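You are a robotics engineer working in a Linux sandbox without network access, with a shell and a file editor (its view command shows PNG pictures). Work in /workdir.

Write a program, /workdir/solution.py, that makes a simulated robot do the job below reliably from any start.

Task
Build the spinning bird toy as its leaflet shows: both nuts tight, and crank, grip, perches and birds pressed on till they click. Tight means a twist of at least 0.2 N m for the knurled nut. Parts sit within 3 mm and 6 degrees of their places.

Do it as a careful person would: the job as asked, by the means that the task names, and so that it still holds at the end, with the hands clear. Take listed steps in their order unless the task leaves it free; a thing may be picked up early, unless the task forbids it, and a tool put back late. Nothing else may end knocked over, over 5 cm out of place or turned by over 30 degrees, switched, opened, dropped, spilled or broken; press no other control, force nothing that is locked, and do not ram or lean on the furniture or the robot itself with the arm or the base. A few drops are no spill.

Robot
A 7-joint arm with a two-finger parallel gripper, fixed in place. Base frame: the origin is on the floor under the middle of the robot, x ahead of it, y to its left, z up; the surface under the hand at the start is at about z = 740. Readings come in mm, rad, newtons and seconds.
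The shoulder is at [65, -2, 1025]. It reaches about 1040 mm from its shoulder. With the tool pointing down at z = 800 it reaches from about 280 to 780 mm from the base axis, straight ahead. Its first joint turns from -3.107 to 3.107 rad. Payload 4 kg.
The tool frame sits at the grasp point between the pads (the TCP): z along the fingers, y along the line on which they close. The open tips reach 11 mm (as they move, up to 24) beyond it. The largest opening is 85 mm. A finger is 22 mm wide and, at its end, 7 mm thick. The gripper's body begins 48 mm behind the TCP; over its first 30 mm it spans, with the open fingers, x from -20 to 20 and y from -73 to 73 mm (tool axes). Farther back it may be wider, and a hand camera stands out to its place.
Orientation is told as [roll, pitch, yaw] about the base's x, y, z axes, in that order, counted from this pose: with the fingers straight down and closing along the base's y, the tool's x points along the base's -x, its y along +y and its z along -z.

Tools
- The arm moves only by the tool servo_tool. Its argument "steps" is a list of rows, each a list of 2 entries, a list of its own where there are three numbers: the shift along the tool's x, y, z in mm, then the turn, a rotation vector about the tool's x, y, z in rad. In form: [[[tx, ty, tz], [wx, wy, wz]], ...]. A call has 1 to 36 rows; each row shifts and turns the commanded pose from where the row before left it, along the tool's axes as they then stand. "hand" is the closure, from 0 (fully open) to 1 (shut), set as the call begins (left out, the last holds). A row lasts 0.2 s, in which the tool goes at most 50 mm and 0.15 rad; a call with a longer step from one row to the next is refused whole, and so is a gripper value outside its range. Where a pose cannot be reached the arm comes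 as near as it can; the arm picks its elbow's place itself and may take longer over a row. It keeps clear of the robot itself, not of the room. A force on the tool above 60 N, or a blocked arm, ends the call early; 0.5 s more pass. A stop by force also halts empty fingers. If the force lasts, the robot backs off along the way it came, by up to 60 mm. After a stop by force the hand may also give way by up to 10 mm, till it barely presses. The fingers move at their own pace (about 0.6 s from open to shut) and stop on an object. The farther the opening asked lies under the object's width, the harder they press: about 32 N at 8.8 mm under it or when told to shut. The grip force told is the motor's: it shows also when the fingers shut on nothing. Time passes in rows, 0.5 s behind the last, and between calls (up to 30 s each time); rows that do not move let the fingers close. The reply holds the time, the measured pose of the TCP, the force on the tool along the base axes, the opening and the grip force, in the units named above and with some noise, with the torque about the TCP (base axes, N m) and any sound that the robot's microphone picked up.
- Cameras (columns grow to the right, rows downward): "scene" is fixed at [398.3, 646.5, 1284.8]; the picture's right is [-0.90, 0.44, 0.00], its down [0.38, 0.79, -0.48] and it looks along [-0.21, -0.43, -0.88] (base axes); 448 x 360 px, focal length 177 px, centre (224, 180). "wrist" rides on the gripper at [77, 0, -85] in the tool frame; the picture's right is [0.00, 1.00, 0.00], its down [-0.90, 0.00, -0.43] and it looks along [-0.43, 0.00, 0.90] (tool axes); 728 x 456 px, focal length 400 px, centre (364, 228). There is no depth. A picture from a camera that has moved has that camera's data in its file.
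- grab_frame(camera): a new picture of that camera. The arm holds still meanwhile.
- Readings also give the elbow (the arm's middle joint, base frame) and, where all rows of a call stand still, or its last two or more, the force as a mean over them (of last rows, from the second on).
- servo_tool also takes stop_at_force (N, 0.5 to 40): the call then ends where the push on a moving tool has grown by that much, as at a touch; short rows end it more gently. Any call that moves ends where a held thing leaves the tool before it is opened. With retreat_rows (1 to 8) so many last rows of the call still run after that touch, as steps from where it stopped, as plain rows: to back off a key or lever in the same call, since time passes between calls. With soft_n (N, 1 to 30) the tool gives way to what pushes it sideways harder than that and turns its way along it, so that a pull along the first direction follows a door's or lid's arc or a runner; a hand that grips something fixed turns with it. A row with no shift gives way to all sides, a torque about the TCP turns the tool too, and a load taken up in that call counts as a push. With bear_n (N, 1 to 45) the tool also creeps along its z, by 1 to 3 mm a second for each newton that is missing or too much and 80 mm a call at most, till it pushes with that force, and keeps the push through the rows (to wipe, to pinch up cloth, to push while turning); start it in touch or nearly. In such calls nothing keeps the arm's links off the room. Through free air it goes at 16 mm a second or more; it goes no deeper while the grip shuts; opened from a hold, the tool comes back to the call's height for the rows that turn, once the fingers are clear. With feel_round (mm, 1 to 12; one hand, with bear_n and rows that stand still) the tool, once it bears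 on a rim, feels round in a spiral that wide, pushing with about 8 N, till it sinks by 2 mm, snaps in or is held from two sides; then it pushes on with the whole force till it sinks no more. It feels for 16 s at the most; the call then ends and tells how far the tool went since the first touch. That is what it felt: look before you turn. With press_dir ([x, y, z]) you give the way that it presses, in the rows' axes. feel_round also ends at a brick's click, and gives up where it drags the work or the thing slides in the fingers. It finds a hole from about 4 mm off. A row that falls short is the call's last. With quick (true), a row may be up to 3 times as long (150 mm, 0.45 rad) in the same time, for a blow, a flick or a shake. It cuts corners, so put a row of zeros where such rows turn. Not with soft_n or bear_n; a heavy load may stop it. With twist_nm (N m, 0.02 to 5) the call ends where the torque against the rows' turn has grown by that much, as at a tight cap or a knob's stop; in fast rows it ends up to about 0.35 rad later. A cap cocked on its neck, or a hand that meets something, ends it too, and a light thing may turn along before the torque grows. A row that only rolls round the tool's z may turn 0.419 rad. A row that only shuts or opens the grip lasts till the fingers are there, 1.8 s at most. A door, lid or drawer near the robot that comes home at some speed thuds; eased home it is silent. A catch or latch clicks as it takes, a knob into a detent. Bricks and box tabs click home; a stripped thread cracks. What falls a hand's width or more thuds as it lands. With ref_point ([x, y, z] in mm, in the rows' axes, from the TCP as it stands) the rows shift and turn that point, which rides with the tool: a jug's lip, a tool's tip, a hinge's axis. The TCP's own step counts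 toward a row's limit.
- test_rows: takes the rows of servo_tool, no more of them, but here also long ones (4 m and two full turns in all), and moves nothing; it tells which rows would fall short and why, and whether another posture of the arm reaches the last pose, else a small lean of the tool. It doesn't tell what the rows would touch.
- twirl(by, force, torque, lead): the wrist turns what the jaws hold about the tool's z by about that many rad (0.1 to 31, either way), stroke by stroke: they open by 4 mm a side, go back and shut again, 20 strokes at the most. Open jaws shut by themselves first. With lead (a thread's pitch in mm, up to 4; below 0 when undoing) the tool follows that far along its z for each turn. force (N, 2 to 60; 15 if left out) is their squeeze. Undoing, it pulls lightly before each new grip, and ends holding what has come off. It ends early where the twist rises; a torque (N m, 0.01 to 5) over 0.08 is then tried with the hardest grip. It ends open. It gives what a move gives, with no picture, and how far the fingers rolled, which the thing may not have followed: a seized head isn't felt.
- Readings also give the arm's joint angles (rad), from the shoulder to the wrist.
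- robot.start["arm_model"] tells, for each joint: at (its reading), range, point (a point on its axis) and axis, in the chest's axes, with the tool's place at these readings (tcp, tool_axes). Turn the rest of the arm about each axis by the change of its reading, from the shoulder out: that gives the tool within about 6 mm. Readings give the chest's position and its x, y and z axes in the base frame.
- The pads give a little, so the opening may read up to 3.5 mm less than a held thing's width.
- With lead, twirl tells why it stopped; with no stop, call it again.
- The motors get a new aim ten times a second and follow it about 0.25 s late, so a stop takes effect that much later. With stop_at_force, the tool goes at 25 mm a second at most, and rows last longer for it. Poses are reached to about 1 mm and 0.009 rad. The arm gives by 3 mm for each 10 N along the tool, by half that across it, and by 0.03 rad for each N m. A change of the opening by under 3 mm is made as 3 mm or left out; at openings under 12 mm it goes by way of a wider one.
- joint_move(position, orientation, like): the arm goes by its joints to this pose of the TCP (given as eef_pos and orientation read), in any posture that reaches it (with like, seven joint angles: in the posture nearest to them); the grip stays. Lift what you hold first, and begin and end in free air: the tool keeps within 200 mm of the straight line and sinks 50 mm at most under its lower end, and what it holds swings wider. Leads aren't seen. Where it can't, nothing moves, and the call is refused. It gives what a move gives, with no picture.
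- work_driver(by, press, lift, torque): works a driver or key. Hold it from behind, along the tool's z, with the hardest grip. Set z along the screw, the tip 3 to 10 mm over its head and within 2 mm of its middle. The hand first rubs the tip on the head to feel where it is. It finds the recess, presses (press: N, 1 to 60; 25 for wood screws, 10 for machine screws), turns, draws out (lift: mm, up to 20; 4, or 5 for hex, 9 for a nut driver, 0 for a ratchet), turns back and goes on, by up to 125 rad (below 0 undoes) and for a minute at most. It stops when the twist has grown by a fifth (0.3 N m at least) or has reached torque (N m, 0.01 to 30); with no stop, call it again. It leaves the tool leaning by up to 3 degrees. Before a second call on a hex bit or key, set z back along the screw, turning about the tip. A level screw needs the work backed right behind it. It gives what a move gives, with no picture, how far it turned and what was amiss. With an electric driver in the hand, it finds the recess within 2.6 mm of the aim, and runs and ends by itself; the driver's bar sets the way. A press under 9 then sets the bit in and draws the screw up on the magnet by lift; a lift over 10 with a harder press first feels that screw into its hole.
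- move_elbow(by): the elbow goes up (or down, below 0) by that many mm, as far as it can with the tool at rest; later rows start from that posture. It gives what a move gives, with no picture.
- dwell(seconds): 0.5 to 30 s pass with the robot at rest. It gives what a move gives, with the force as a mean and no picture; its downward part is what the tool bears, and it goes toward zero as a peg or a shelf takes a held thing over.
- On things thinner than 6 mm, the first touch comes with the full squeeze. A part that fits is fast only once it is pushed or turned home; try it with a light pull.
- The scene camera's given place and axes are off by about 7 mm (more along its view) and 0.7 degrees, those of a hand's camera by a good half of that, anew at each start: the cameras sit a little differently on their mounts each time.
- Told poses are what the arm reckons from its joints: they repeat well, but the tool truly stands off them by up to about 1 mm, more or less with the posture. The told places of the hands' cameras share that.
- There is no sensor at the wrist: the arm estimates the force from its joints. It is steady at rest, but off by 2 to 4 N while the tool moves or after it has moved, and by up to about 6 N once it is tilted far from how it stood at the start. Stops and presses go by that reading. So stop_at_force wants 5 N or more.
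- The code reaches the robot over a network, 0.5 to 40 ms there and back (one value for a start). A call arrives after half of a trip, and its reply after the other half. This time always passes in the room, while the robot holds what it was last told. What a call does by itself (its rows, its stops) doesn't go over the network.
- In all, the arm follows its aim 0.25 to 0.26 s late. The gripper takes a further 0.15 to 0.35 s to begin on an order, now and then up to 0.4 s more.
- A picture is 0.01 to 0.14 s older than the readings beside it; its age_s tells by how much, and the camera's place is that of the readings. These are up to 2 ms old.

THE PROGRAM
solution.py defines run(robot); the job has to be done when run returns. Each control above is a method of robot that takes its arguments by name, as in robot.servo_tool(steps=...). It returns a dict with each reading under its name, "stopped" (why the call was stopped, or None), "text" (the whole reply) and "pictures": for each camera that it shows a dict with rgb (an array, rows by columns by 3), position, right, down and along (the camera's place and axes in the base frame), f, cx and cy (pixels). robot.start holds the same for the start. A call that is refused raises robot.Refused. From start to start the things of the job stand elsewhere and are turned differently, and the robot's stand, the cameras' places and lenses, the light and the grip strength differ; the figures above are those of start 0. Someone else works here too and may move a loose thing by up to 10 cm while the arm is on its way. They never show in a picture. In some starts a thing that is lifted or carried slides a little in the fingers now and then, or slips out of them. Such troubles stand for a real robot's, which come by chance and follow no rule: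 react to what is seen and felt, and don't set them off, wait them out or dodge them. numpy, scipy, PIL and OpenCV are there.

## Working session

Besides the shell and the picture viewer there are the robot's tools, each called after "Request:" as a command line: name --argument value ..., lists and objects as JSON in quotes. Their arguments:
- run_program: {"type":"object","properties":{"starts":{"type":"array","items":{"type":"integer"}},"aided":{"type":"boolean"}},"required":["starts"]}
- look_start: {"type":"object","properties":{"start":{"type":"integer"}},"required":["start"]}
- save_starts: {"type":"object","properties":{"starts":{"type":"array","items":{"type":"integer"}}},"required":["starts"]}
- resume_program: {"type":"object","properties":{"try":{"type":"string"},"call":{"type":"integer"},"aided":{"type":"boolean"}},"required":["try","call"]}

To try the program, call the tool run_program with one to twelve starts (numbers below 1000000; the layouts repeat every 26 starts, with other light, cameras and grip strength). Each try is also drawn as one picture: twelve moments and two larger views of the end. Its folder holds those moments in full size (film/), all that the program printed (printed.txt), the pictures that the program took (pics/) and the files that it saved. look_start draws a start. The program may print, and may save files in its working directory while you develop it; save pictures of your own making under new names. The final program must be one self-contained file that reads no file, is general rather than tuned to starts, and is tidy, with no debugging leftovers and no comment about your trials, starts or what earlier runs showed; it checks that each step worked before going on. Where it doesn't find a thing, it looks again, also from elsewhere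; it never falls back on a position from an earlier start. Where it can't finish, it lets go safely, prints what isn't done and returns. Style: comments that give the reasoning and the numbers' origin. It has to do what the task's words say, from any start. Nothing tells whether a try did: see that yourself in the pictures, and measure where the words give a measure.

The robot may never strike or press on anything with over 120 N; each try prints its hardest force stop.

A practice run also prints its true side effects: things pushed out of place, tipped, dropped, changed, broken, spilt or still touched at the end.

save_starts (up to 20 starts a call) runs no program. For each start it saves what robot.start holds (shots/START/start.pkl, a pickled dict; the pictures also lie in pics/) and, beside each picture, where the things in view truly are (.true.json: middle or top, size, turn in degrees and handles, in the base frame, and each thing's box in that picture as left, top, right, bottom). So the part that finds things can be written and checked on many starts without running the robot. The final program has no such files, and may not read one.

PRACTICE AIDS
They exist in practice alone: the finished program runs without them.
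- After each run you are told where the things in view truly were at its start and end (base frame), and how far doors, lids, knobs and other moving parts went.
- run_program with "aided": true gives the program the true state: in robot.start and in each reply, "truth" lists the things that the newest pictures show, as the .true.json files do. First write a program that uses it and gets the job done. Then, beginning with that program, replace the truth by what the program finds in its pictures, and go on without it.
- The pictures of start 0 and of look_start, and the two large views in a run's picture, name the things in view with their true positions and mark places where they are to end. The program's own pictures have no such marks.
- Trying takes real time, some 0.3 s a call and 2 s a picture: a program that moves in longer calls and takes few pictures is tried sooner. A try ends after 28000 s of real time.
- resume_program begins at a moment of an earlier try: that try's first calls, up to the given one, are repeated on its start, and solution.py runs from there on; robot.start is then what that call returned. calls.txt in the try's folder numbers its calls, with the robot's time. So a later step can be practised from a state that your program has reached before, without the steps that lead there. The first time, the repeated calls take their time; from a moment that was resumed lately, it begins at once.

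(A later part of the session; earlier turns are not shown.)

```bash
cd /workdir && ls && wc -l src/*.py old_p8_job.py exp/*.py && cat build.py
```

```text
P.pkl
__pycache__
ba.py
ba2.py
ba3.py
build.py
cal.pkl
dev0.py
ds.py
dv.py
exp
inst.pkl
kin_test.py
log.txt
models.py
mont.py
o1.txt
o2.txt
old_p8_job.py
pics
pv.py
runs
sheet.py
shots
solution.py
src
start0
t1.py
t10.py
t2.py
t3.py
t4.py
t5.py
t6.py
t7.py
t8.py
t9.py
t_cal.py
t_init.py
t_ov.py
tab.py
toy.py
tr.py
v
    87 src/p1_geom.py
   137 src/p2_parts.py
   174 src/p3_arm.py
   300 src/p4_vision.py
   167 src/p5_room.py
   260 src/p6_plan.py
   186 src/p7_find.py
   291 src/p8_observe.py
   248 old_p8_job.py
    72 exp/dev.py
    34 exp/e1.py
    68 exp/survey.py
  2024 total
import glob,sys
code=''.join(open(f).read() for f in sorted(glob.glob('/workdir/src/p*.py')))
open('/workdir/toy.py','w').write(code)
for f in sys.argv[1:]: code+='\n\n'+open(f).read()
open('/workdir/solution.py','w').write(code)
```

```bash
cd /workdir && cat src/p1_geom.py src/p2_parts.py
```

```text
import copy

import cv2
import numpy as np
from scipy.optimize import least_squares
from scipy.spatial import ConvexHull, cKDTree
from scipy.spatial.transform import Rotation

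# ----------------------------------------------------------------------------------------------
# Poses: 4 x 4 matrices, mm and rad
# ----------------------------------------------------------------------------------------------

X, Y, Z = np.eye(3)
TURN = 2 * np.pi
DOWN = np.diag([-1.0, 1.0, -1.0])    # the tool's axes at the told orientation [0, 0, 0]
rad = np.radians


def pose(position=(0, 0, 0), axes=np.eye(3)):
    m = np.eye(4)
    m[:3, :3], m[:3, 3] = axes, position
    return m


def rot(vector):
    return cv2.Rodrigues(np.asarray(vector, float))[0]


def rotvec(axes):
    return Rotation.from_matrix(axes[..., :3, :3]).as_rotvec()


def turned(vector):
    return pose(axes=rot(vector))


def inv(m):
    return pose(-m[:3, :3].T @ m[:3, 3], m[:3, :3].T)


def carry(m, points):
    """The points, given in the frame m, in that frame's parent."""
    return np.asarray(points, float) @ m[:3, :3].T + m[:3, 3]


def moved(m, shift):
    """The pose m, shifted along its parent's axes."""
    return pose(m[:3, 3] + shift, m[:3, :3])


def unit(v):
    v = np.asarray(v, float)
    return v / (np.linalg.norm(v, axis=-1, keepdims=True) + 1e-12)


def length(v):
    return np.linalg.norm(v, axis=-1)


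def wrap(angle, period=TURN):
    return (angle + period / 2) % period - period / 2


def heading(v):
    return np.arctan2(v[..., 1], v[..., 0])


def level(angle):
    """The level unit vector with that heading."""
    return np.array([np.cos(angle), np.sin(angle), 0.0])


def angle_between(a, b):
    return np.arccos(np.clip(np.sum(unit(a) * unit(b), axis=-1), -1, 1))


def swing(a, b):
    """The shortest turn that takes the direction a to b, as a rotation vector."""
    axis = np.cross(a, b)
    if length(axis) < 1e-9:
        axis = np.cross(a, X if abs(unit(a)[0]) < 0.9 else Y)
    return unit(axis) * angle_between(a, b)


def apart(a, b):
    """Distance and angle between two poses."""
    return length(a[:3, 3] - b[:3, 3]), length(rotvec(a[:3, :3].T @ b[:3, :3]))


# ----------------------------------------------------------------------------------------------
# The kit: shapes as measured in close pictures, each in its own frame with z up as it is mounted
# ----------------------------------------------------------------------------------------------

TABLE_Z = 740.0
BOARD_HALF, BOARD_THICK = np.array([430.0, 165.0]), 10.0
# The hand camera in the tool frame as told (columns: right, down, along); calibrated at each start.
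MOUNT = pose([76.85, 0, -84.35], rot(Y * -0.4457) @ rot(Z * np.pi / 2))


def circle(radius, z=0.0, x=0.0, count=28):
    angles = np.arange(count) * TURN / count
    return np.c_[x + radius * np.cos(angles), radius * np.sin(angles), np.full(count, z)]


def cylinder(radius, bottom, top, chamfer=0.0, x=0.0):
    rings = [circle(radius, bottom, x), circle(radius - chamfer, top, x)]
    if chamfer:
        rings.append(circle(radius, top - chamfer, x))
    return np.vstack(rings)


def slab(x0, x1, half, bottom, top, corner=0.0):
    """A plate with rounded corners."""
    ring = circle(corner, count=16) @ rot(Z * TURN / 32).T * [1, 1, 0]
    side = circle(1, count=16) @ rot(Z * TURN / 32).T > 0
    ring[:, 0] += np.where(side[:, 0], x1 - corner, x0 + corner)
    ring[:, 1] += np.where(side[:, 1], half - corner, corner - half)
    return np.vstack([ring + Z * bottom, ring + Z * top])


def mirrored(points):
    points = np.array(points, float)
    return np.vstack([points, points[points[:, 1] != 0] * [1, -1, 1]])


class Shape:
    """Convex pieces (colour, corners), and circles on level faces (colour, x, z, radius, facing)."""

    def __init__(self, pieces, circles=()):
        self.pieces, self.circles = pieces, circles
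        self.colours = np.array([colour for colour, _ in pieces])
        self.colour = pieces[0][0]
        hulls = [ConvexHull(corners) for _, corners in pieces]
        planes = [np.unique(np.round(hull.equations, 3), axis=0) for hull in hulls]
        self.planes = np.vstack(planes)
        self.firsts = np.cumsum([0] + [len(p) for p in planes[:-1]])
        self.corners = np.vstack([corners for _, corners in pieces])
        self.middle = (self.corners.min(0) + self.corners.max(0)) / 2
        self.radius = length(self.corners - self.middle).max()
        self.hulls, self.skins = hulls, {}

    def skin(self, spacing=2.5):
        """Points on the pieces' surfaces, and the piece that each belongs to."""
        if spacing not in self.skins:
            points, owners = [], []
            for index, hull in enumerate(self.hulls):
                found = []
                for a, b, c in hull.points[hull.simplices]:
                    n = int(max(length(a - b), length(b - c), length(c - a)) / spacing * 1.5) + 1
                    i, j = np.triu_indices(n + 1)
                    found.append(a + np.outer(i, b - a) / n + np.outer(n - j, c - a) / n)
                found = np.vstack(found)
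                keep = np.unique(np.round(found / spacing), axis=0, return_index=True)[1]
                points.append(found[keep])
                owners.append(np.full(len(keep), index))
            self.skins[spacing] = np.vstack(points), np.concatenate(owners)
        return self.skins[spacing]

    def hits(self, eye, rays):
        """How far along each ray (rows) each piece (columns) is met; infinite for a miss."""
        slope = rays @ self.planes[:, :3].T
        reach = -(self.planes[:, :3] @ eye + self.planes[:, 3]) / np.where(slope == 0, 1e-12, slope)
        enter = np.maximum.reduceat(np.where(slope < 0, reach, -np.inf), self.firsts, axis=1)
        leave = np.minimum.reduceat(np.where(slope >= 0, reach, np.inf), self.firsts, axis=1)
        return np.where((enter < leave) & (leave > 0), enter, np.inf)


# The base's frame lies in the middle of its top face, with x from the green to the blue pin.
PINS = {"green": -77.8, "red": -21.1, "yellow": 27.6, "blue": 76.3}
STUDS = (-125.8, 125.8)
BASE_HEIGHT, WASHER, PIN_TOP, POST_TOP, STUD_TOP = 20.8, 1.0, 18.0, 14.0, 35.0
BRIDGE_THICK, HUB_TOP, PEG, NUT_HEIGHT = 8.0, 27.0, 10.0, 14.0
CRANK_THROW, CRANK_TOP = 28.0, 21.0
TEETH = {"green": 16, "red": 12, "yellow": 12, "blue": 12}      # module 4
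PERCHES = {"blue": 30.0, "yellow": 65.0, "red": 100.0}          # lengths without the peg

# Pieces of the colour "plain" hide things and are in the way, but show no usable edge.
BASE = Shape(
    [("wood", np.vstack([slab(-142.7, 142.7, 41.9, -12, -1.8, 2.7), slab(-141, 141, 40, -1, 0, 2.7)])),
     ("plain", slab(-141, 141, 40, -BASE_HEIGHT, -12, 2.7))]
    + [("metal", cylinder(2.9, 0, PIN_TOP - 0.4, 0.5, x)) for x in PINS.values()]
    + [("post", cylinder(7.9, 0, POST_TOP, 0.5, x)) for x in STUDS]
    + [("metal", cylinder(3.9, POST_TOP, STUD_TOP - 0.5, 0.7, x)) for x in STUDS],
    [(colour, x, 0, 13.0, 1) for colour, x in PINS.items()])
BRIDGE = Shape(
    [("walnut", slab(-141, 141, 17.2, BRIDGE_THICK - 0.5, BRIDGE_THICK, 8.5)),
     ("plain", slab(-140.5, 140.5, 16.7, 0, BRIDGE_THICK - 0.5, 8.5))],
    [("hole", x, BRIDGE_THICK, 9.65, 1) for x in PINS.values()]
    + [("hole", x, BRIDGE_THICK, 4.6, 1) for x in STUDS])
NUT = Shape([("metal", cylinder(12.7, 3.6, NUT_HEIGHT - 0.2, 0.2)), ("plain", cylinder(8.5, 0, 3.6))],
            [("hole", 0, NUT_HEIGHT - 0.2, 4.15, 1), ("hole", 0, 0, 4.15, -1), ("metal", 0, 0, 8.5, -1)])
GRIP = Shape([("brown", cylinder(7.9, 0, 23.8, 3.2))])
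CRANK = Shape([("green", cylinder(9.1, 0, 13.3)),
               ("green", np.vstack([slab(-9.1, 9, 9.1, 13.3, CRANK_TOP - 0.1, 4.6),
                                    slab(20, 34.8, 6.9, 13.3, CRANK_TOP - 0.1, 4.6)])),
               ("wood", cylinder(3.05, CRANK_TOP, CRANK_TOP + PEG, 0.7, CRANK_THROW))])


def gear_shape(colour):
    pitch = 2.0 * TEETH[colour]
    tooth = mirrored([[pitch + out, half, z] for out, half in ((-6, 3.35), (0.3, 2.45), (3.5, 0.9))
                      for z in (0, 7.9)])
    return Shape([(colour, cylinder(pitch - 5.2, 0, 7.9)), (colour, cylinder(9.35, 7.9, HUB_TOP, 1.75)),
                  ("wood", cylinder(4, HUB_TOP, HUB_TOP + PEG, 0.75))]
                 + [(colour, tooth @ rot(Z * TURN * k / TEETH[colour]).T) for k in range(TEETH[colour])])


def perch_shape(colour):
    top = PERCHES[colour]
    return Shape([(colour, cylinder(7.5, 0, top, 0.4)), ("wood", cylinder(4, top, top + PEG, 0.75))])


def bird_shape(colour):
    """Socket, body, head, tail, beak and wings; x points to the beak."""
    body = [[-13.4, 0, 14.8], [-17, 0, 19], [13.3, 0, 15.7], [15.8, 0, 20.8], [0.2, 2.9, 25.9],
            [0, 5.4, 9.6], [-9.9, 9, 15.7], [13.3, 6.9, 16.2], [-9.3, 8, 10.4], [8.2, 7.7, 10.2],
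            [5.7, 6.2, 24], [-6.2, 6.8, 22.5]]
    head = [[5.8, 0, 22.7], [9.1, 0, 30.3], [17.7, 0, 23.7], [17.5, 0, 29.4], [15, 4, 32],
            [14.3, 4, 18.9], [9.1, 4.4, 29.3], [18.9, 3.6, 26.9]]
    tail = [[-12, 3.5, 16.9], [-10.9, 3, 20.6], [-27, 6.2, 26], [-25.8, 6, 28.2]]
    beak = [[26.3, 0, 26.9], [17.6, 3.2, 26.4], [16.9, 0, 25.2], [17.3, 0, 29.5]]
    wing = np.array([[-15.3, 7.2, 22.1], [6.5, 9.2, 22.1], [-3.9, 9.2, 12.9], [-5, 8.9, 18.2]])
    return Shape([(colour, cylinder(8.05, 0, 10.6))] + [(colour, mirrored(p)) for p in (body, head, tail)]
                 + [("orange", mirrored(beak)), ("white", wing), ("white", wing * [1, -1, 1])])
```

```bash
cd /workdir && cat src/p3_arm.py
```

```text
# ----------------------------------------------------------------------------------------------
# The arm
# ----------------------------------------------------------------------------------------------

# Link lengths, read off robot.start["arm_model"] with all joints at zero.
SHOULDER = np.array([60.0, 0.0, 1025.0])
UPPER_ARM, FOREARM, WRIST_TO_TCP = 420.8, 314.4, 309.5
OPEN = 85.0                          # the largest opening
ROW_MM, ROW_RAD, ROW_ROLL = 48.0, 0.145, 0.40     # just under what one row may do
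MAX_ROWS = 36


class Trouble(Exception):
    """A step did not go as planned; the caller looks again and retries."""


def wrist_of(tool):
    return tool[..., :3, 3] - WRIST_TO_TCP * tool[..., :3, 2]


def posture(tools):
    """Shoulder-to-wrist distance, the wrist's bend and the elbow's place, with the elbow up."""
    wrist = wrist_of(tools)
    span = length(wrist - SHOULDER)
    along = unit(wrist - SHOULDER)
    up = unit(Z - along * along[..., 2:])
    run = (UPPER_ARM ** 2 - FOREARM ** 2 + span ** 2) / (2 * span)
    rise = np.sqrt(np.maximum(UPPER_ARM ** 2 - run ** 2, 0))
    elbow = SHOULDER + along * run[..., None] + up * rise[..., None]
    return span, angle_between(wrist - elbow, tools[..., :3, 2]), elbow


def spin_of(tools):
    """The tool's turn about the vertical, leaving aside its lean."""
    return np.arctan2(-tools[..., 1, 0] - tools[..., 0, 1], tools[..., 1, 1] - tools[..., 0, 0])


def lean_of(tool):
    return swing(-Z, tool[:3, 2])


def tool_axes(lean, spin):
    return rot(lean) @ rot(Z * spin) @ DOWN


def last_joint(tools):
    """Where joint 7 stands for these poses, roughly: at 0 the camera is on the far side."""
    return wrap(spin_of(tools) - heading(wrist_of(tools) - SHOULDER) - np.pi)


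def strain(tools):
    """How near poses are to the arm's limits: 0 is at ease, from 1 on they are out of reach."""
    span, bend, _ = posture(tools)
    return np.max([(span - 680) / 48, (340 - span) / 70, (bend - 1.65) / 0.33,
                   (np.abs(last_joint(tools)) - 2.5) / 0.5, 0 * span], axis=0)


def between(a, b, share):
    """The pose that lies this share of the way from a to b."""
    turn = rotvec(a[:3, :3].T @ b[:3, :3])
    return pose(a[:3, 3] + share * (b[:3, 3] - a[:3, 3]), a[:3, :3] @ rot(turn * share))


def rows_along(poses, step=ROW_MM, turn_step=ROW_RAD):
    """servo_tool rows that lead from the first pose through all the others."""
    rows = []
    for a, b in zip(poses, poses[1:]):
        distance, angle = apart(a, b)
        only_rolls = distance < 1e-6 and angle_between(a[:3, 2], b[:3, 2]) < 1e-6
        limit = max(turn_step, ROW_ROLL) if only_rolls and turn_step >= ROW_RAD else turn_step
        count = int(np.ceil(max(distance / step, angle / limit) - 1e-6))
        for k in range(count):
            row = inv(between(a, b, k / count)) @ between(a, b, (k + 1) / count)
            shift = np.round(row[:3, 3], 6)
            rows.append([shift.tolist(), np.round(rotvec(row), 7).tolist()])
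    return rows


# A reading lies up to 0.5 mm and 0.0045 rad off the commanded pose; these are the variances.
READING_NOISE = np.diag([0.4 ** 2] * 3 + [0.003 ** 2] * 3)


class Arm:
    """The robot's controls, in terms of poses in the base frame.

    Rows count from the commanded pose, which is never told. A small error in its orientation
    grows to millimetres over a long move, so a Kalman filter tracks it from the readings.
    """

    def __init__(self, robot):
        self.robot = robot
        self.bias = np.zeros(3)      # the told TCP's offset against the told camera places
        self.clicks = 0
        self.read(robot.start)
        self.forget_aim()

    def read(self, reply):
        self.reply = reply
        axes = Rotation.from_euler("xyz", reply["orientation"]).as_matrix() @ DOWN
        self.tool = pose(np.array(reply["eef_pos"]) - self.bias, axes)
        self.joints = np.array(reply["joint angles"])
        self.width = reply["grip_width"]
        self.force = np.array(reply["ft_force"])
        self.clicks += any(line.startswith("heard") and ("snap" in line or "click" in line)
                           for line in reply["text"].splitlines())
        return reply

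    def rebias(self, tool, share):
        """Moves the readings that share of the way to the tool's place as the camera has it."""
        shift = share * (tool[:3, 3] - self.tool[:3, 3])
        self.bias, self.tool, self.aim = self.bias - shift, moved(self.tool, shift), moved(self.aim, shift)

    def forget_aim(self):
        self.aim, self.doubt = self.tool, 9 * READING_NOISE

    def track_aim(self, goal, in_free_air):
        carried = np.eye(6)
        carried[:3, 3:] = np.cross(goal[:3, 3] - self.aim[:3, 3], np.eye(3))
        self.aim, self.doubt = goal, carried @ self.doubt @ carried.T + 0.02 * READING_NOISE
        if in_free_air:
            miss = np.r_[self.tool[:3, 3] - goal[:3, 3], rotvec(self.tool @ inv(goal))]
            weighed = np.linalg.inv(self.doubt + READING_NOISE)
            if miss @ weighed @ miss > 40:    # far beyond chance: the robot has reset its aim
                return self.forget_aim()
            gain = self.doubt @ weighed
            fix = gain @ miss
            self.aim = pose(goal[:3, 3] + fix[:3], rot(fix[3:]) @ goal[:3, :3])
            self.doubt = self.doubt - gain @ self.doubt

    def call(self, control, **arguments):
        """Runs a control that leaves the commanded pose wherever it has ended."""
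        self.read(getattr(self.robot, control)(**arguments))
        self.forget_aim()
        return self.reply

    def follow(self, poses, step=ROW_MM, turn_step=ROW_RAD, width=None, rest=0, touch=False, **options):
        """Goes through the poses. Returns False if the arm was stopped or fell short.

        touch: the move may end in contact, where the reading is no guide to the commanded pose.
        """
        rows = rows_along([self.aim] + list(poses), step, turn_step)
        rows += [[[0, 0, 0], [0, 0, 0]]] * max(rest, not rows)
        if width is not None:
            options["hand"] = float(np.clip(1 - width / OPEN, 0, 1))
        for first in range(0, len(rows), MAX_ROWS):
            reply = self.read(self.robot.servo_tool(steps=rows[first:first + MAX_ROWS], **options))
            if reply["stopped"] or "out of reach" in reply["text"]:
                self.forget_aim()
                return False
        if "bear_n" in options or "soft_n" in options:
            self.forget_aim()
        else:
            self.track_aim(poses[-1] if len(poses) else self.aim, not touch)
        return True

    def go(self, poses, **options):
        if not self.follow(poses, **options):
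            raise Trouble(f"the arm stopped short ({self.reply['stopped'] or 'out of reach'})")

    def set_width(self, width):
        self.follow([], width=width)

    def reaches(self, poses):
        """Asks the robot whether it can go through these poses from where it stands."""
        for step, turn_step in ((80, 0.3), (160, 0.5), (400, 1.0)):
            rows = rows_along([self.aim] + list(poses), step, turn_step)
            if len(rows) <= MAX_ROWS:
                break
        try:
            return not rows or "every row is in reach" in self.robot.test_rows(steps=rows)["text"]
        except self.robot.Refused:
            return False
```

```bash
cd /workdir && cat src/p4_vision.py
```

```text
# ----------------------------------------------------------------------------------------------
# Pictures: colours, outlines, and fitting a shape's outline to the edges seen
# ----------------------------------------------------------------------------------------------

# Hue from, hue to (degrees) and least saturation of each material, after white balance.
COLOURS = {"red": (-20, 10, 0.36), "brown": (9, 30, 0.24), "walnut": (9, 30, 0.22),
           "wood": (22, 39, 0.27), "yellow": (38, 60, 0.45), "green": (80, 150, 0.22),
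           "blue": (198, 240, 0.38), "orange": (14, 36, 0.55)}


def hue_and_saturation(rgb):
    r, g, b = np.moveaxis(rgb, -1, 0)
    top = np.maximum(np.maximum(r, g), b)
    hue = np.degrees(np.arctan2(np.sqrt(3) * (g - b), 2 * r - g - b))
    # The 12 grey levels added keep the grain of dark pixels from passing for colour.
    return hue, (top - np.minimum(np.minimum(r, g), b)) / (top + 12)


def likeness(hue, saturation, colour):
    """From 0 to 1: how well pixels match a material's colour."""
    first, last, least = COLOURS[colour]
    inside = (last - first) / 2 - np.abs(wrap(hue - (first + last) / 2, 360))
    return np.clip(0.5 + inside / 6, 0, 1) * np.clip(0.5 + (saturation - least) / 0.16, 0, 1)


class View:
    """A picture of the hand camera, with the place it was taken from."""

    def __init__(self, picture, width, mount_error=np.eye(4)):
        rgb = cv2.GaussianBlur(picture["rgb"].astype(np.float32), (0, 0), 0.6)
        # Board and table are all but grey and fill most pictures: they give the white balance.
        sample = rgb[::4, ::4].reshape(-1, 3)
        sample = sample[(sample.min(1) > 35) & (sample.max(1) < 250)]
        tints = sample / sample.mean(1, keepdims=True)
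        cast = np.ones(3)
        for allowed in (0.14, 0.07):
            grey = tints[np.abs(tints - cast).max(1) < allowed]
            cast = np.median(grey, axis=0) if len(grey) > 300 else cast
        self.rgb = rgb / cast.astype(np.float32)
        axes = np.c_[picture["right"], picture["down"], picture["along"]]
        self.told = pose(picture["position"], Rotation.from_matrix(axes).as_matrix())
        self.focal = picture["f"]
        self.centre = np.array([picture["cx"], picture["cy"]]) - 0.5
        self.size = np.array(rgb.shape[1::-1])
        self.tool = self.told @ inv(MOUNT)
        low, high = hand_boxes(width)
        self.fingers = Shape([("black", a + CORNERS * (b - a)) for a, b in zip(low[:10], high[:10])])
        self.masks = {}
        self.correct(mount_error)

    def correct(self, mount_error):
        self.camera = self.told @ mount_error
        self.eye = self.camera[:3, 3]

    def project(self, points):
        local = (points - self.eye) @ self.camera[:3, :3]
        return local[..., :2] / np.maximum(local[..., 2:], 1e-3) * self.focal + self.centre

    def rays(self, pixels):
        flat = (np.asarray(pixels, float) - self.centre) / self.focal
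        return unit(np.insert(flat, 2, 1.0, axis=-1)) @ self.camera[:3, :3].T

    def on_plane(self, pixels, z):
        rays = self.rays(pixels)
        return self.eye + rays * (z - self.eye[2]) / np.minimum(rays[..., 2:], -1e-3)

    def inside(self, pixels, margin=2):
        return np.all((pixels > margin) & (pixels < self.size - 1 - margin), axis=-1)

    def sample(self, pixels, image=None):
        grid = np.asarray(pixels, np.float32)
        return cv2.remap(self.rgb if image is None else image, grid[..., 0], grid[..., 1],
                         cv2.INTER_LINEAR, borderMode=cv2.BORDER_REPLICATE)

    def mask(self, colour, blur=0.0):
        if (colour, blur) not in self.masks:
            mask = likeness(*hue_and_saturation(self.rgb), colour).astype(np.float32)
            self.masks[colour, blur] = cv2.GaussianBlur(mask, (0, 0), blur) if blur else mask
        return self.masks[colour, blur]

    def blocked(self, rays, distances, others=(), colours=None):
        """Whether the fingers, or other (shape, pose), lie on these rays before the distances.

        With colours, a piece that lies behind also counts if it has the ray's colour.
        """
        hidden = np.zeros(len(rays), bool)
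        for shape, place in [(self.fingers, self.tool), *others]:
            eye, local = carry(inv(place), self.eye), rays @ place[:3, :3]
            near = length(np.cross(shape.middle - eye, local)) < shape.radius
            if near.any():
                met = shape.hits(eye, local[near])
                hidden[near] |= met.min(axis=1) < distances[near]
                if colours is not None:
                    behind = np.char.replace(shape.colours, "walnut", "brown")[met.argmin(axis=1)]
                    hidden[near] |= np.isfinite(met.min(axis=1)) & (behind == colours[near])
        return hidden


def outline(shape, place, view, others=(), spacing=2.5):
    """The visible outline: points (shape's frame), outward normals (pixels), colours inside."""
    points, normals, owners = [], [], []
    loops = []
    for index, (colour, corners) in enumerate(shape.pieces):
        if colour == "plain":
            continue
        pixels = view.project(carry(place, corners))
        order = cv2.convexHull(pixels.astype(np.float32), returnPoints=False)[:, 0]
        loops.append((index, corners[order], pixels[order]))
    eye = carry(inv(place), view.eye)
    for index, (_, x, z, radius, facing) in enumerate(shape.circles, len(shape.pieces)):
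        corners = circle(radius, z, x, 48)
        if facing * (eye[2] - z) > 0.2 * length(eye - [x, 0, z]):
            loops.append((index, corners, view.project(carry(place, corners))))
    for index, corners, pixels in loops:
        edges = np.roll(pixels, -1, axis=0) - pixels
        side = np.sign(np.sum(pixels[:, 0] * edges[:, 1] - pixels[:, 1] * edges[:, 0]))
        run = np.r_[0, np.cumsum(length(edges))]
        at = np.arange(spacing / 2, min(run[-1], 4000), spacing)
        edge = np.searchsorted(run, at) - 1
        share = ((at - run[edge]) / (run[edge + 1] - run[edge]))[:, None]
        points.append(corners[edge] * (1 - share) + corners[(edge + 1) % len(corners)] * share)
        normals.append(side * unit(edges[edge, ::-1] * [1, -1]))
        owners.append(np.full(len(at), index))
    points, normals, owners = np.vstack(points), np.vstack(normals), np.concatenate(owners)
    colours = np.array([*shape.colours, *[ring[0] for ring in shape.circles]])
    # An edge shows where the ray just outside it meets nothing nearer, nor the same colour.
    pixels = view.project(carry(place, points))
    rays, distances = view.rays(pixels + 1.5 * normals), length(points - eye)
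    met = shape.hits(eye, rays @ place[:3, :3])
    count = len(shape.pieces)
    on_face = owners >= count
    alike = (colours[:count] == colours[owners, None]) & ~on_face[:, None]
    hides = (met < distances[:, None] - np.where(on_face, 3.0, -1.0)[:, None]) | (alike & (met < 1e9))
    hides[np.flatnonzero(~on_face), owners[~on_face]] = False
    shown = ~hides.any(axis=1) & view.inside(pixels, 4)
    shown &= ~view.blocked(rays, distances, others, colours[owners])
    return points[shown], normals[shown], colours[owners[shown]]


def find_edges(view, pixels, normals, colours, reach):
    """How far along each normal the colour ends (pixels), and how surely (0 to 1)."""
    steps = np.arange(-reach - 4, reach + 4.01, 0.5)
    rgb = view.sample(pixels[:, None] + normals[:, None] * steps[:, None])
    hue, saturation = hue_and_saturation(rgb)
    drop = np.zeros((len(pixels), len(steps) - 16))
    for colour in np.unique(colours):
        rows = colours == colour
        light = np.log(rgb[rows].mean(axis=2) + 10)
        rise = light[:, 10:-6] - light[:, 6:-10]
        if colour in COLOURS:
            total = np.cumsum(likeness(hue[rows], saturation[rows], colour), axis=1)
            drop[rows] = (total[:, 7:-9] - total[:, 2:-14] - total[:, 13:-3] + total[:, 8:-8]) / 5
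        else:    # bare metal has no colour of its own: a step of 10 % in brightness is a sure edge
            drop[rows] = np.abs(rise) / (np.abs(rise) + 0.08)
        if colour == "brown":    # its shaded side is too dark to show a hue
            drop[rows] = np.maximum(drop[rows], np.clip(rise * 2, 0, 0.7))
    offsets = steps[8:-8]
    best = np.argmax(drop * (1 - 0.4 * (offsets / reach) ** 2), axis=1)
    rows = np.arange(len(pixels))
    sure = np.clip((drop[rows, best] - 0.15) / 0.4, 0, 1)
    # The colour test only finds the pixel; the edge lies where the mix of both sides is steepest.
    window = rgb[rows[:, None], best[:, None] + np.arange(3, 14)]
    mix = np.sum(window * unit(window[:, :2].sum(1) - window[:, -2:].sum(1))[:, None], axis=2)
    slope = np.maximum(mix[:, :-2] - mix[:, 2:], 0) ** 2 + 1e-6
    # Shading makes coloured parts look half a pixel smaller than their known sizes.
    shaded = 0.45 * np.isin(colours, list(COLOURS))
    return offsets[best] + slope @ np.arange(-2, 2.01, 0.5) / slope.sum(axis=1) + shaded, sure


class Match:
    """A shape's outline in one view, paired with the edges found near it."""

    def __init__(self, shape, place, view, reach, others=()):
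        self.view = view
        self.points, self.normals, colours = outline(shape, place, view, others)
        self.found, self.sure = np.zeros((0, 2)), np.zeros(0)
        if len(self.points):
            pixels = view.project(carry(place, self.points))
            offsets, self.sure = find_edges(view, pixels, self.normals, colours, reach)
            self.found = pixels + self.normals * offsets[:, None]

    def linearised(self, place):
        """The misses (pixels), and how a small move of the shape or the camera makes up for them."""
        view, seen = self.view, inv(self.view.camera) @ place
        local = carry(seen, self.points)
        flat = local[:, :2] / local[:, 2:]
        pull = np.c_[self.normals, -np.sum(self.normals * flat, axis=1)] * view.focal / local[:, 2:]
        own = pull @ seen[:3, :3]
        misses = np.sum((self.found - flat * view.focal - view.centre) * self.normals, axis=1)
        return misses, np.c_[own, np.cross(self.points, own)], -np.c_[pull, np.cross(local, pull)]


def nudged(place, step):
    return place @ pose(step[:3], rot(step[3:6]))


def fit(shape, place, views, reaches=(8, 5, 3, 2), others=(), prior=None):
    """Moves the shape till its outline lies on the edges in all views.

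    prior: (pose, frame, six standard deviations along and about that frame's axes).
    Returns the pose, and the share of the outline that lies on an edge.
    """
    quality = 0.0
    for reach in reaches:
        matches = [Match(shape, place, view, reach, others) for view in views]
        sure = np.concatenate([match.sure for match in matches])
        if len(sure) < 12:
            return place, 0.0
        for _ in range(3):
            misses, rows, _ = map(np.concatenate, zip(*[match.linearised(place) for match in matches]))
            weights = sure / (1 + (misses / (0.25 * reach)) ** 2)
            # Light damping holds still what the outline cannot tell, as the spin of a cylinder.
            normal = rows.T @ (rows * weights[:, None]) + np.diag([0.3] * 3 + [300.0] * 3)
            pull = rows.T @ (weights * misses)
            if prior is not None:    # neighbouring edge points err together: count them as 2 px off
                expected, frame, spread = prior
                off = inv(frame) @ place @ inv(expected) @ frame
                own = inv(frame) @ place
                lever = np.cross(own[:3, 3], own[:3, :3].T).T
                carried = np.block([[own[:3, :3], lever], [np.zeros((3, 3)), own[:3, :3]]])
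                stiff = carried.T * (2.0 / np.asarray(spread, float)) ** 2
                normal += stiff @ carried
                pull -= stiff @ np.r_[off[:3, 3], rotvec(off)]
            place = nudged(place, np.linalg.solve(normal, pull))
        quality = np.mean(sure * np.exp(-(misses / 1.2) ** 2))
    return place, quality


def calibrate(shape, place, views):
    """Finds the camera's true seat on the hand, from views of one shape from all round."""
    mount_error = np.eye(4)
    for view in views:
        view.correct(mount_error)
    for reach in (3, 2, 2, 2):
        matches = []
        for view in views:    # at first the views disagree, so each finds its edges by itself
            own = place
            if reach == 3:
                own, _ = fit(shape, place, [view], (16, 10, 6, 4),
                             prior=(place, place, [5, 5, 5, 0.02, 0.02, 0.03]))
            matches.append(Match(shape, own, view, reach))
        sure = np.concatenate([match.sure for match in matches])
        for scale in (20, 3, 1, 0.5) if reach == 3 else (0.5, 0.5):
            misses, *rows = map(np.concatenate, zip(*[match.linearised(place) for match in matches]))
            rows, weights = np.hstack(rows), sure / (1 + (misses / scale) ** 2)
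            damping = np.diag([0.3] * 3 + [300.0] * 3 + [0.3] * 3 + [1e4] * 3)
            step = np.linalg.solve(rows.T @ (rows * weights[:, None]) + damping, rows.T @ (weights * misses))
            place, mount_error = nudged(place, step), nudged(mount_error, step[6:])
            for view in views:
                view.correct(mount_error)
    return mount_error, place, np.mean(sure * np.exp(-(misses / 1.2) ** 2))


def even_turns(step):
    """Orientations spread evenly, about that far apart."""
    count = int(2 * TURN / step ** 2)
    heights, around = 1 - (np.arange(count) + 0.5) * 2 / count, np.arange(count) * 2.39996
    ups = np.c_[np.sqrt(1 - heights ** 2)[:, None] * np.c_[np.cos(around), np.sin(around)], heights]
    spins = np.array([rot(Z * a) for a in np.linspace(0, TURN, int(TURN / step), endpoint=False)])
    return np.concatenate([rot(swing(Z, up)) @ spins for up in ups])


TURNS = even_turns(rad(18))


def rough_poses(shape, middle, views, turns=TURNS, count=4):
    """The few distinct poses near that middle in which the shape best covers its own colours."""
    points, owners = shape.skin(4.0)
    chosen = np.random.default_rng(0).permutation(len(points))[:160]
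    colours = shape.colours[owners[chosen]]
    points = points[chosen]
    centroid = points.mean(axis=0)

    def cover(axes, middles):
        world = (points - centroid) @ axes.transpose(0, 2, 1) + middles[:, None]
        total = np.zeros(len(axes))
        for view in views:
            pixels = view.project(world)
            for colour in set(colours) & set(COLOURS):
                total += view.sample(pixels[:, colours == colour], view.mask(colour, 1.5)).sum(axis=1)
        return total / len(points) / len(views)

    scores = cover(turns, np.tile(middle, (len(turns), 1)))
    kept = []
    for index in np.argsort(-scores)[:300]:
        if len(kept) < 3 * count and all(np.sum(turns[index] * turns[k]) < 2.6 for k in kept):
            kept.append(index)
    axes, middles = turns[kept], np.tile(middle, (len(kept), 1))
    random = np.random.default_rng(1)
    for size in (1, 1, 0.7, 0.7, 0.4, 0.4):    # each climbs to the best of 40 poses round it
        nudges = random.normal(size=(40, 6)) * size * np.repeat([2.0, 0.14], 3)
        nudges[0] = 0
        tried = Rotation.from_rotvec(nudges[:, 3:]).as_matrix() @ axes[:, None]
        shifted = middles[:, None] + nudges[:, :3]
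        scores = cover(tried.reshape(-1, 3, 3), shifted.reshape(-1, 3)).reshape(-1, 40)
        rows, best = np.arange(len(kept)), scores.argmax(axis=1)
        axes, middles = tried[rows, best], shifted[rows, best]
    return [pose(middles[k] - axes[k] @ centroid, axes[k]) for k in np.argsort(-scores.max(1))[:count]]
```

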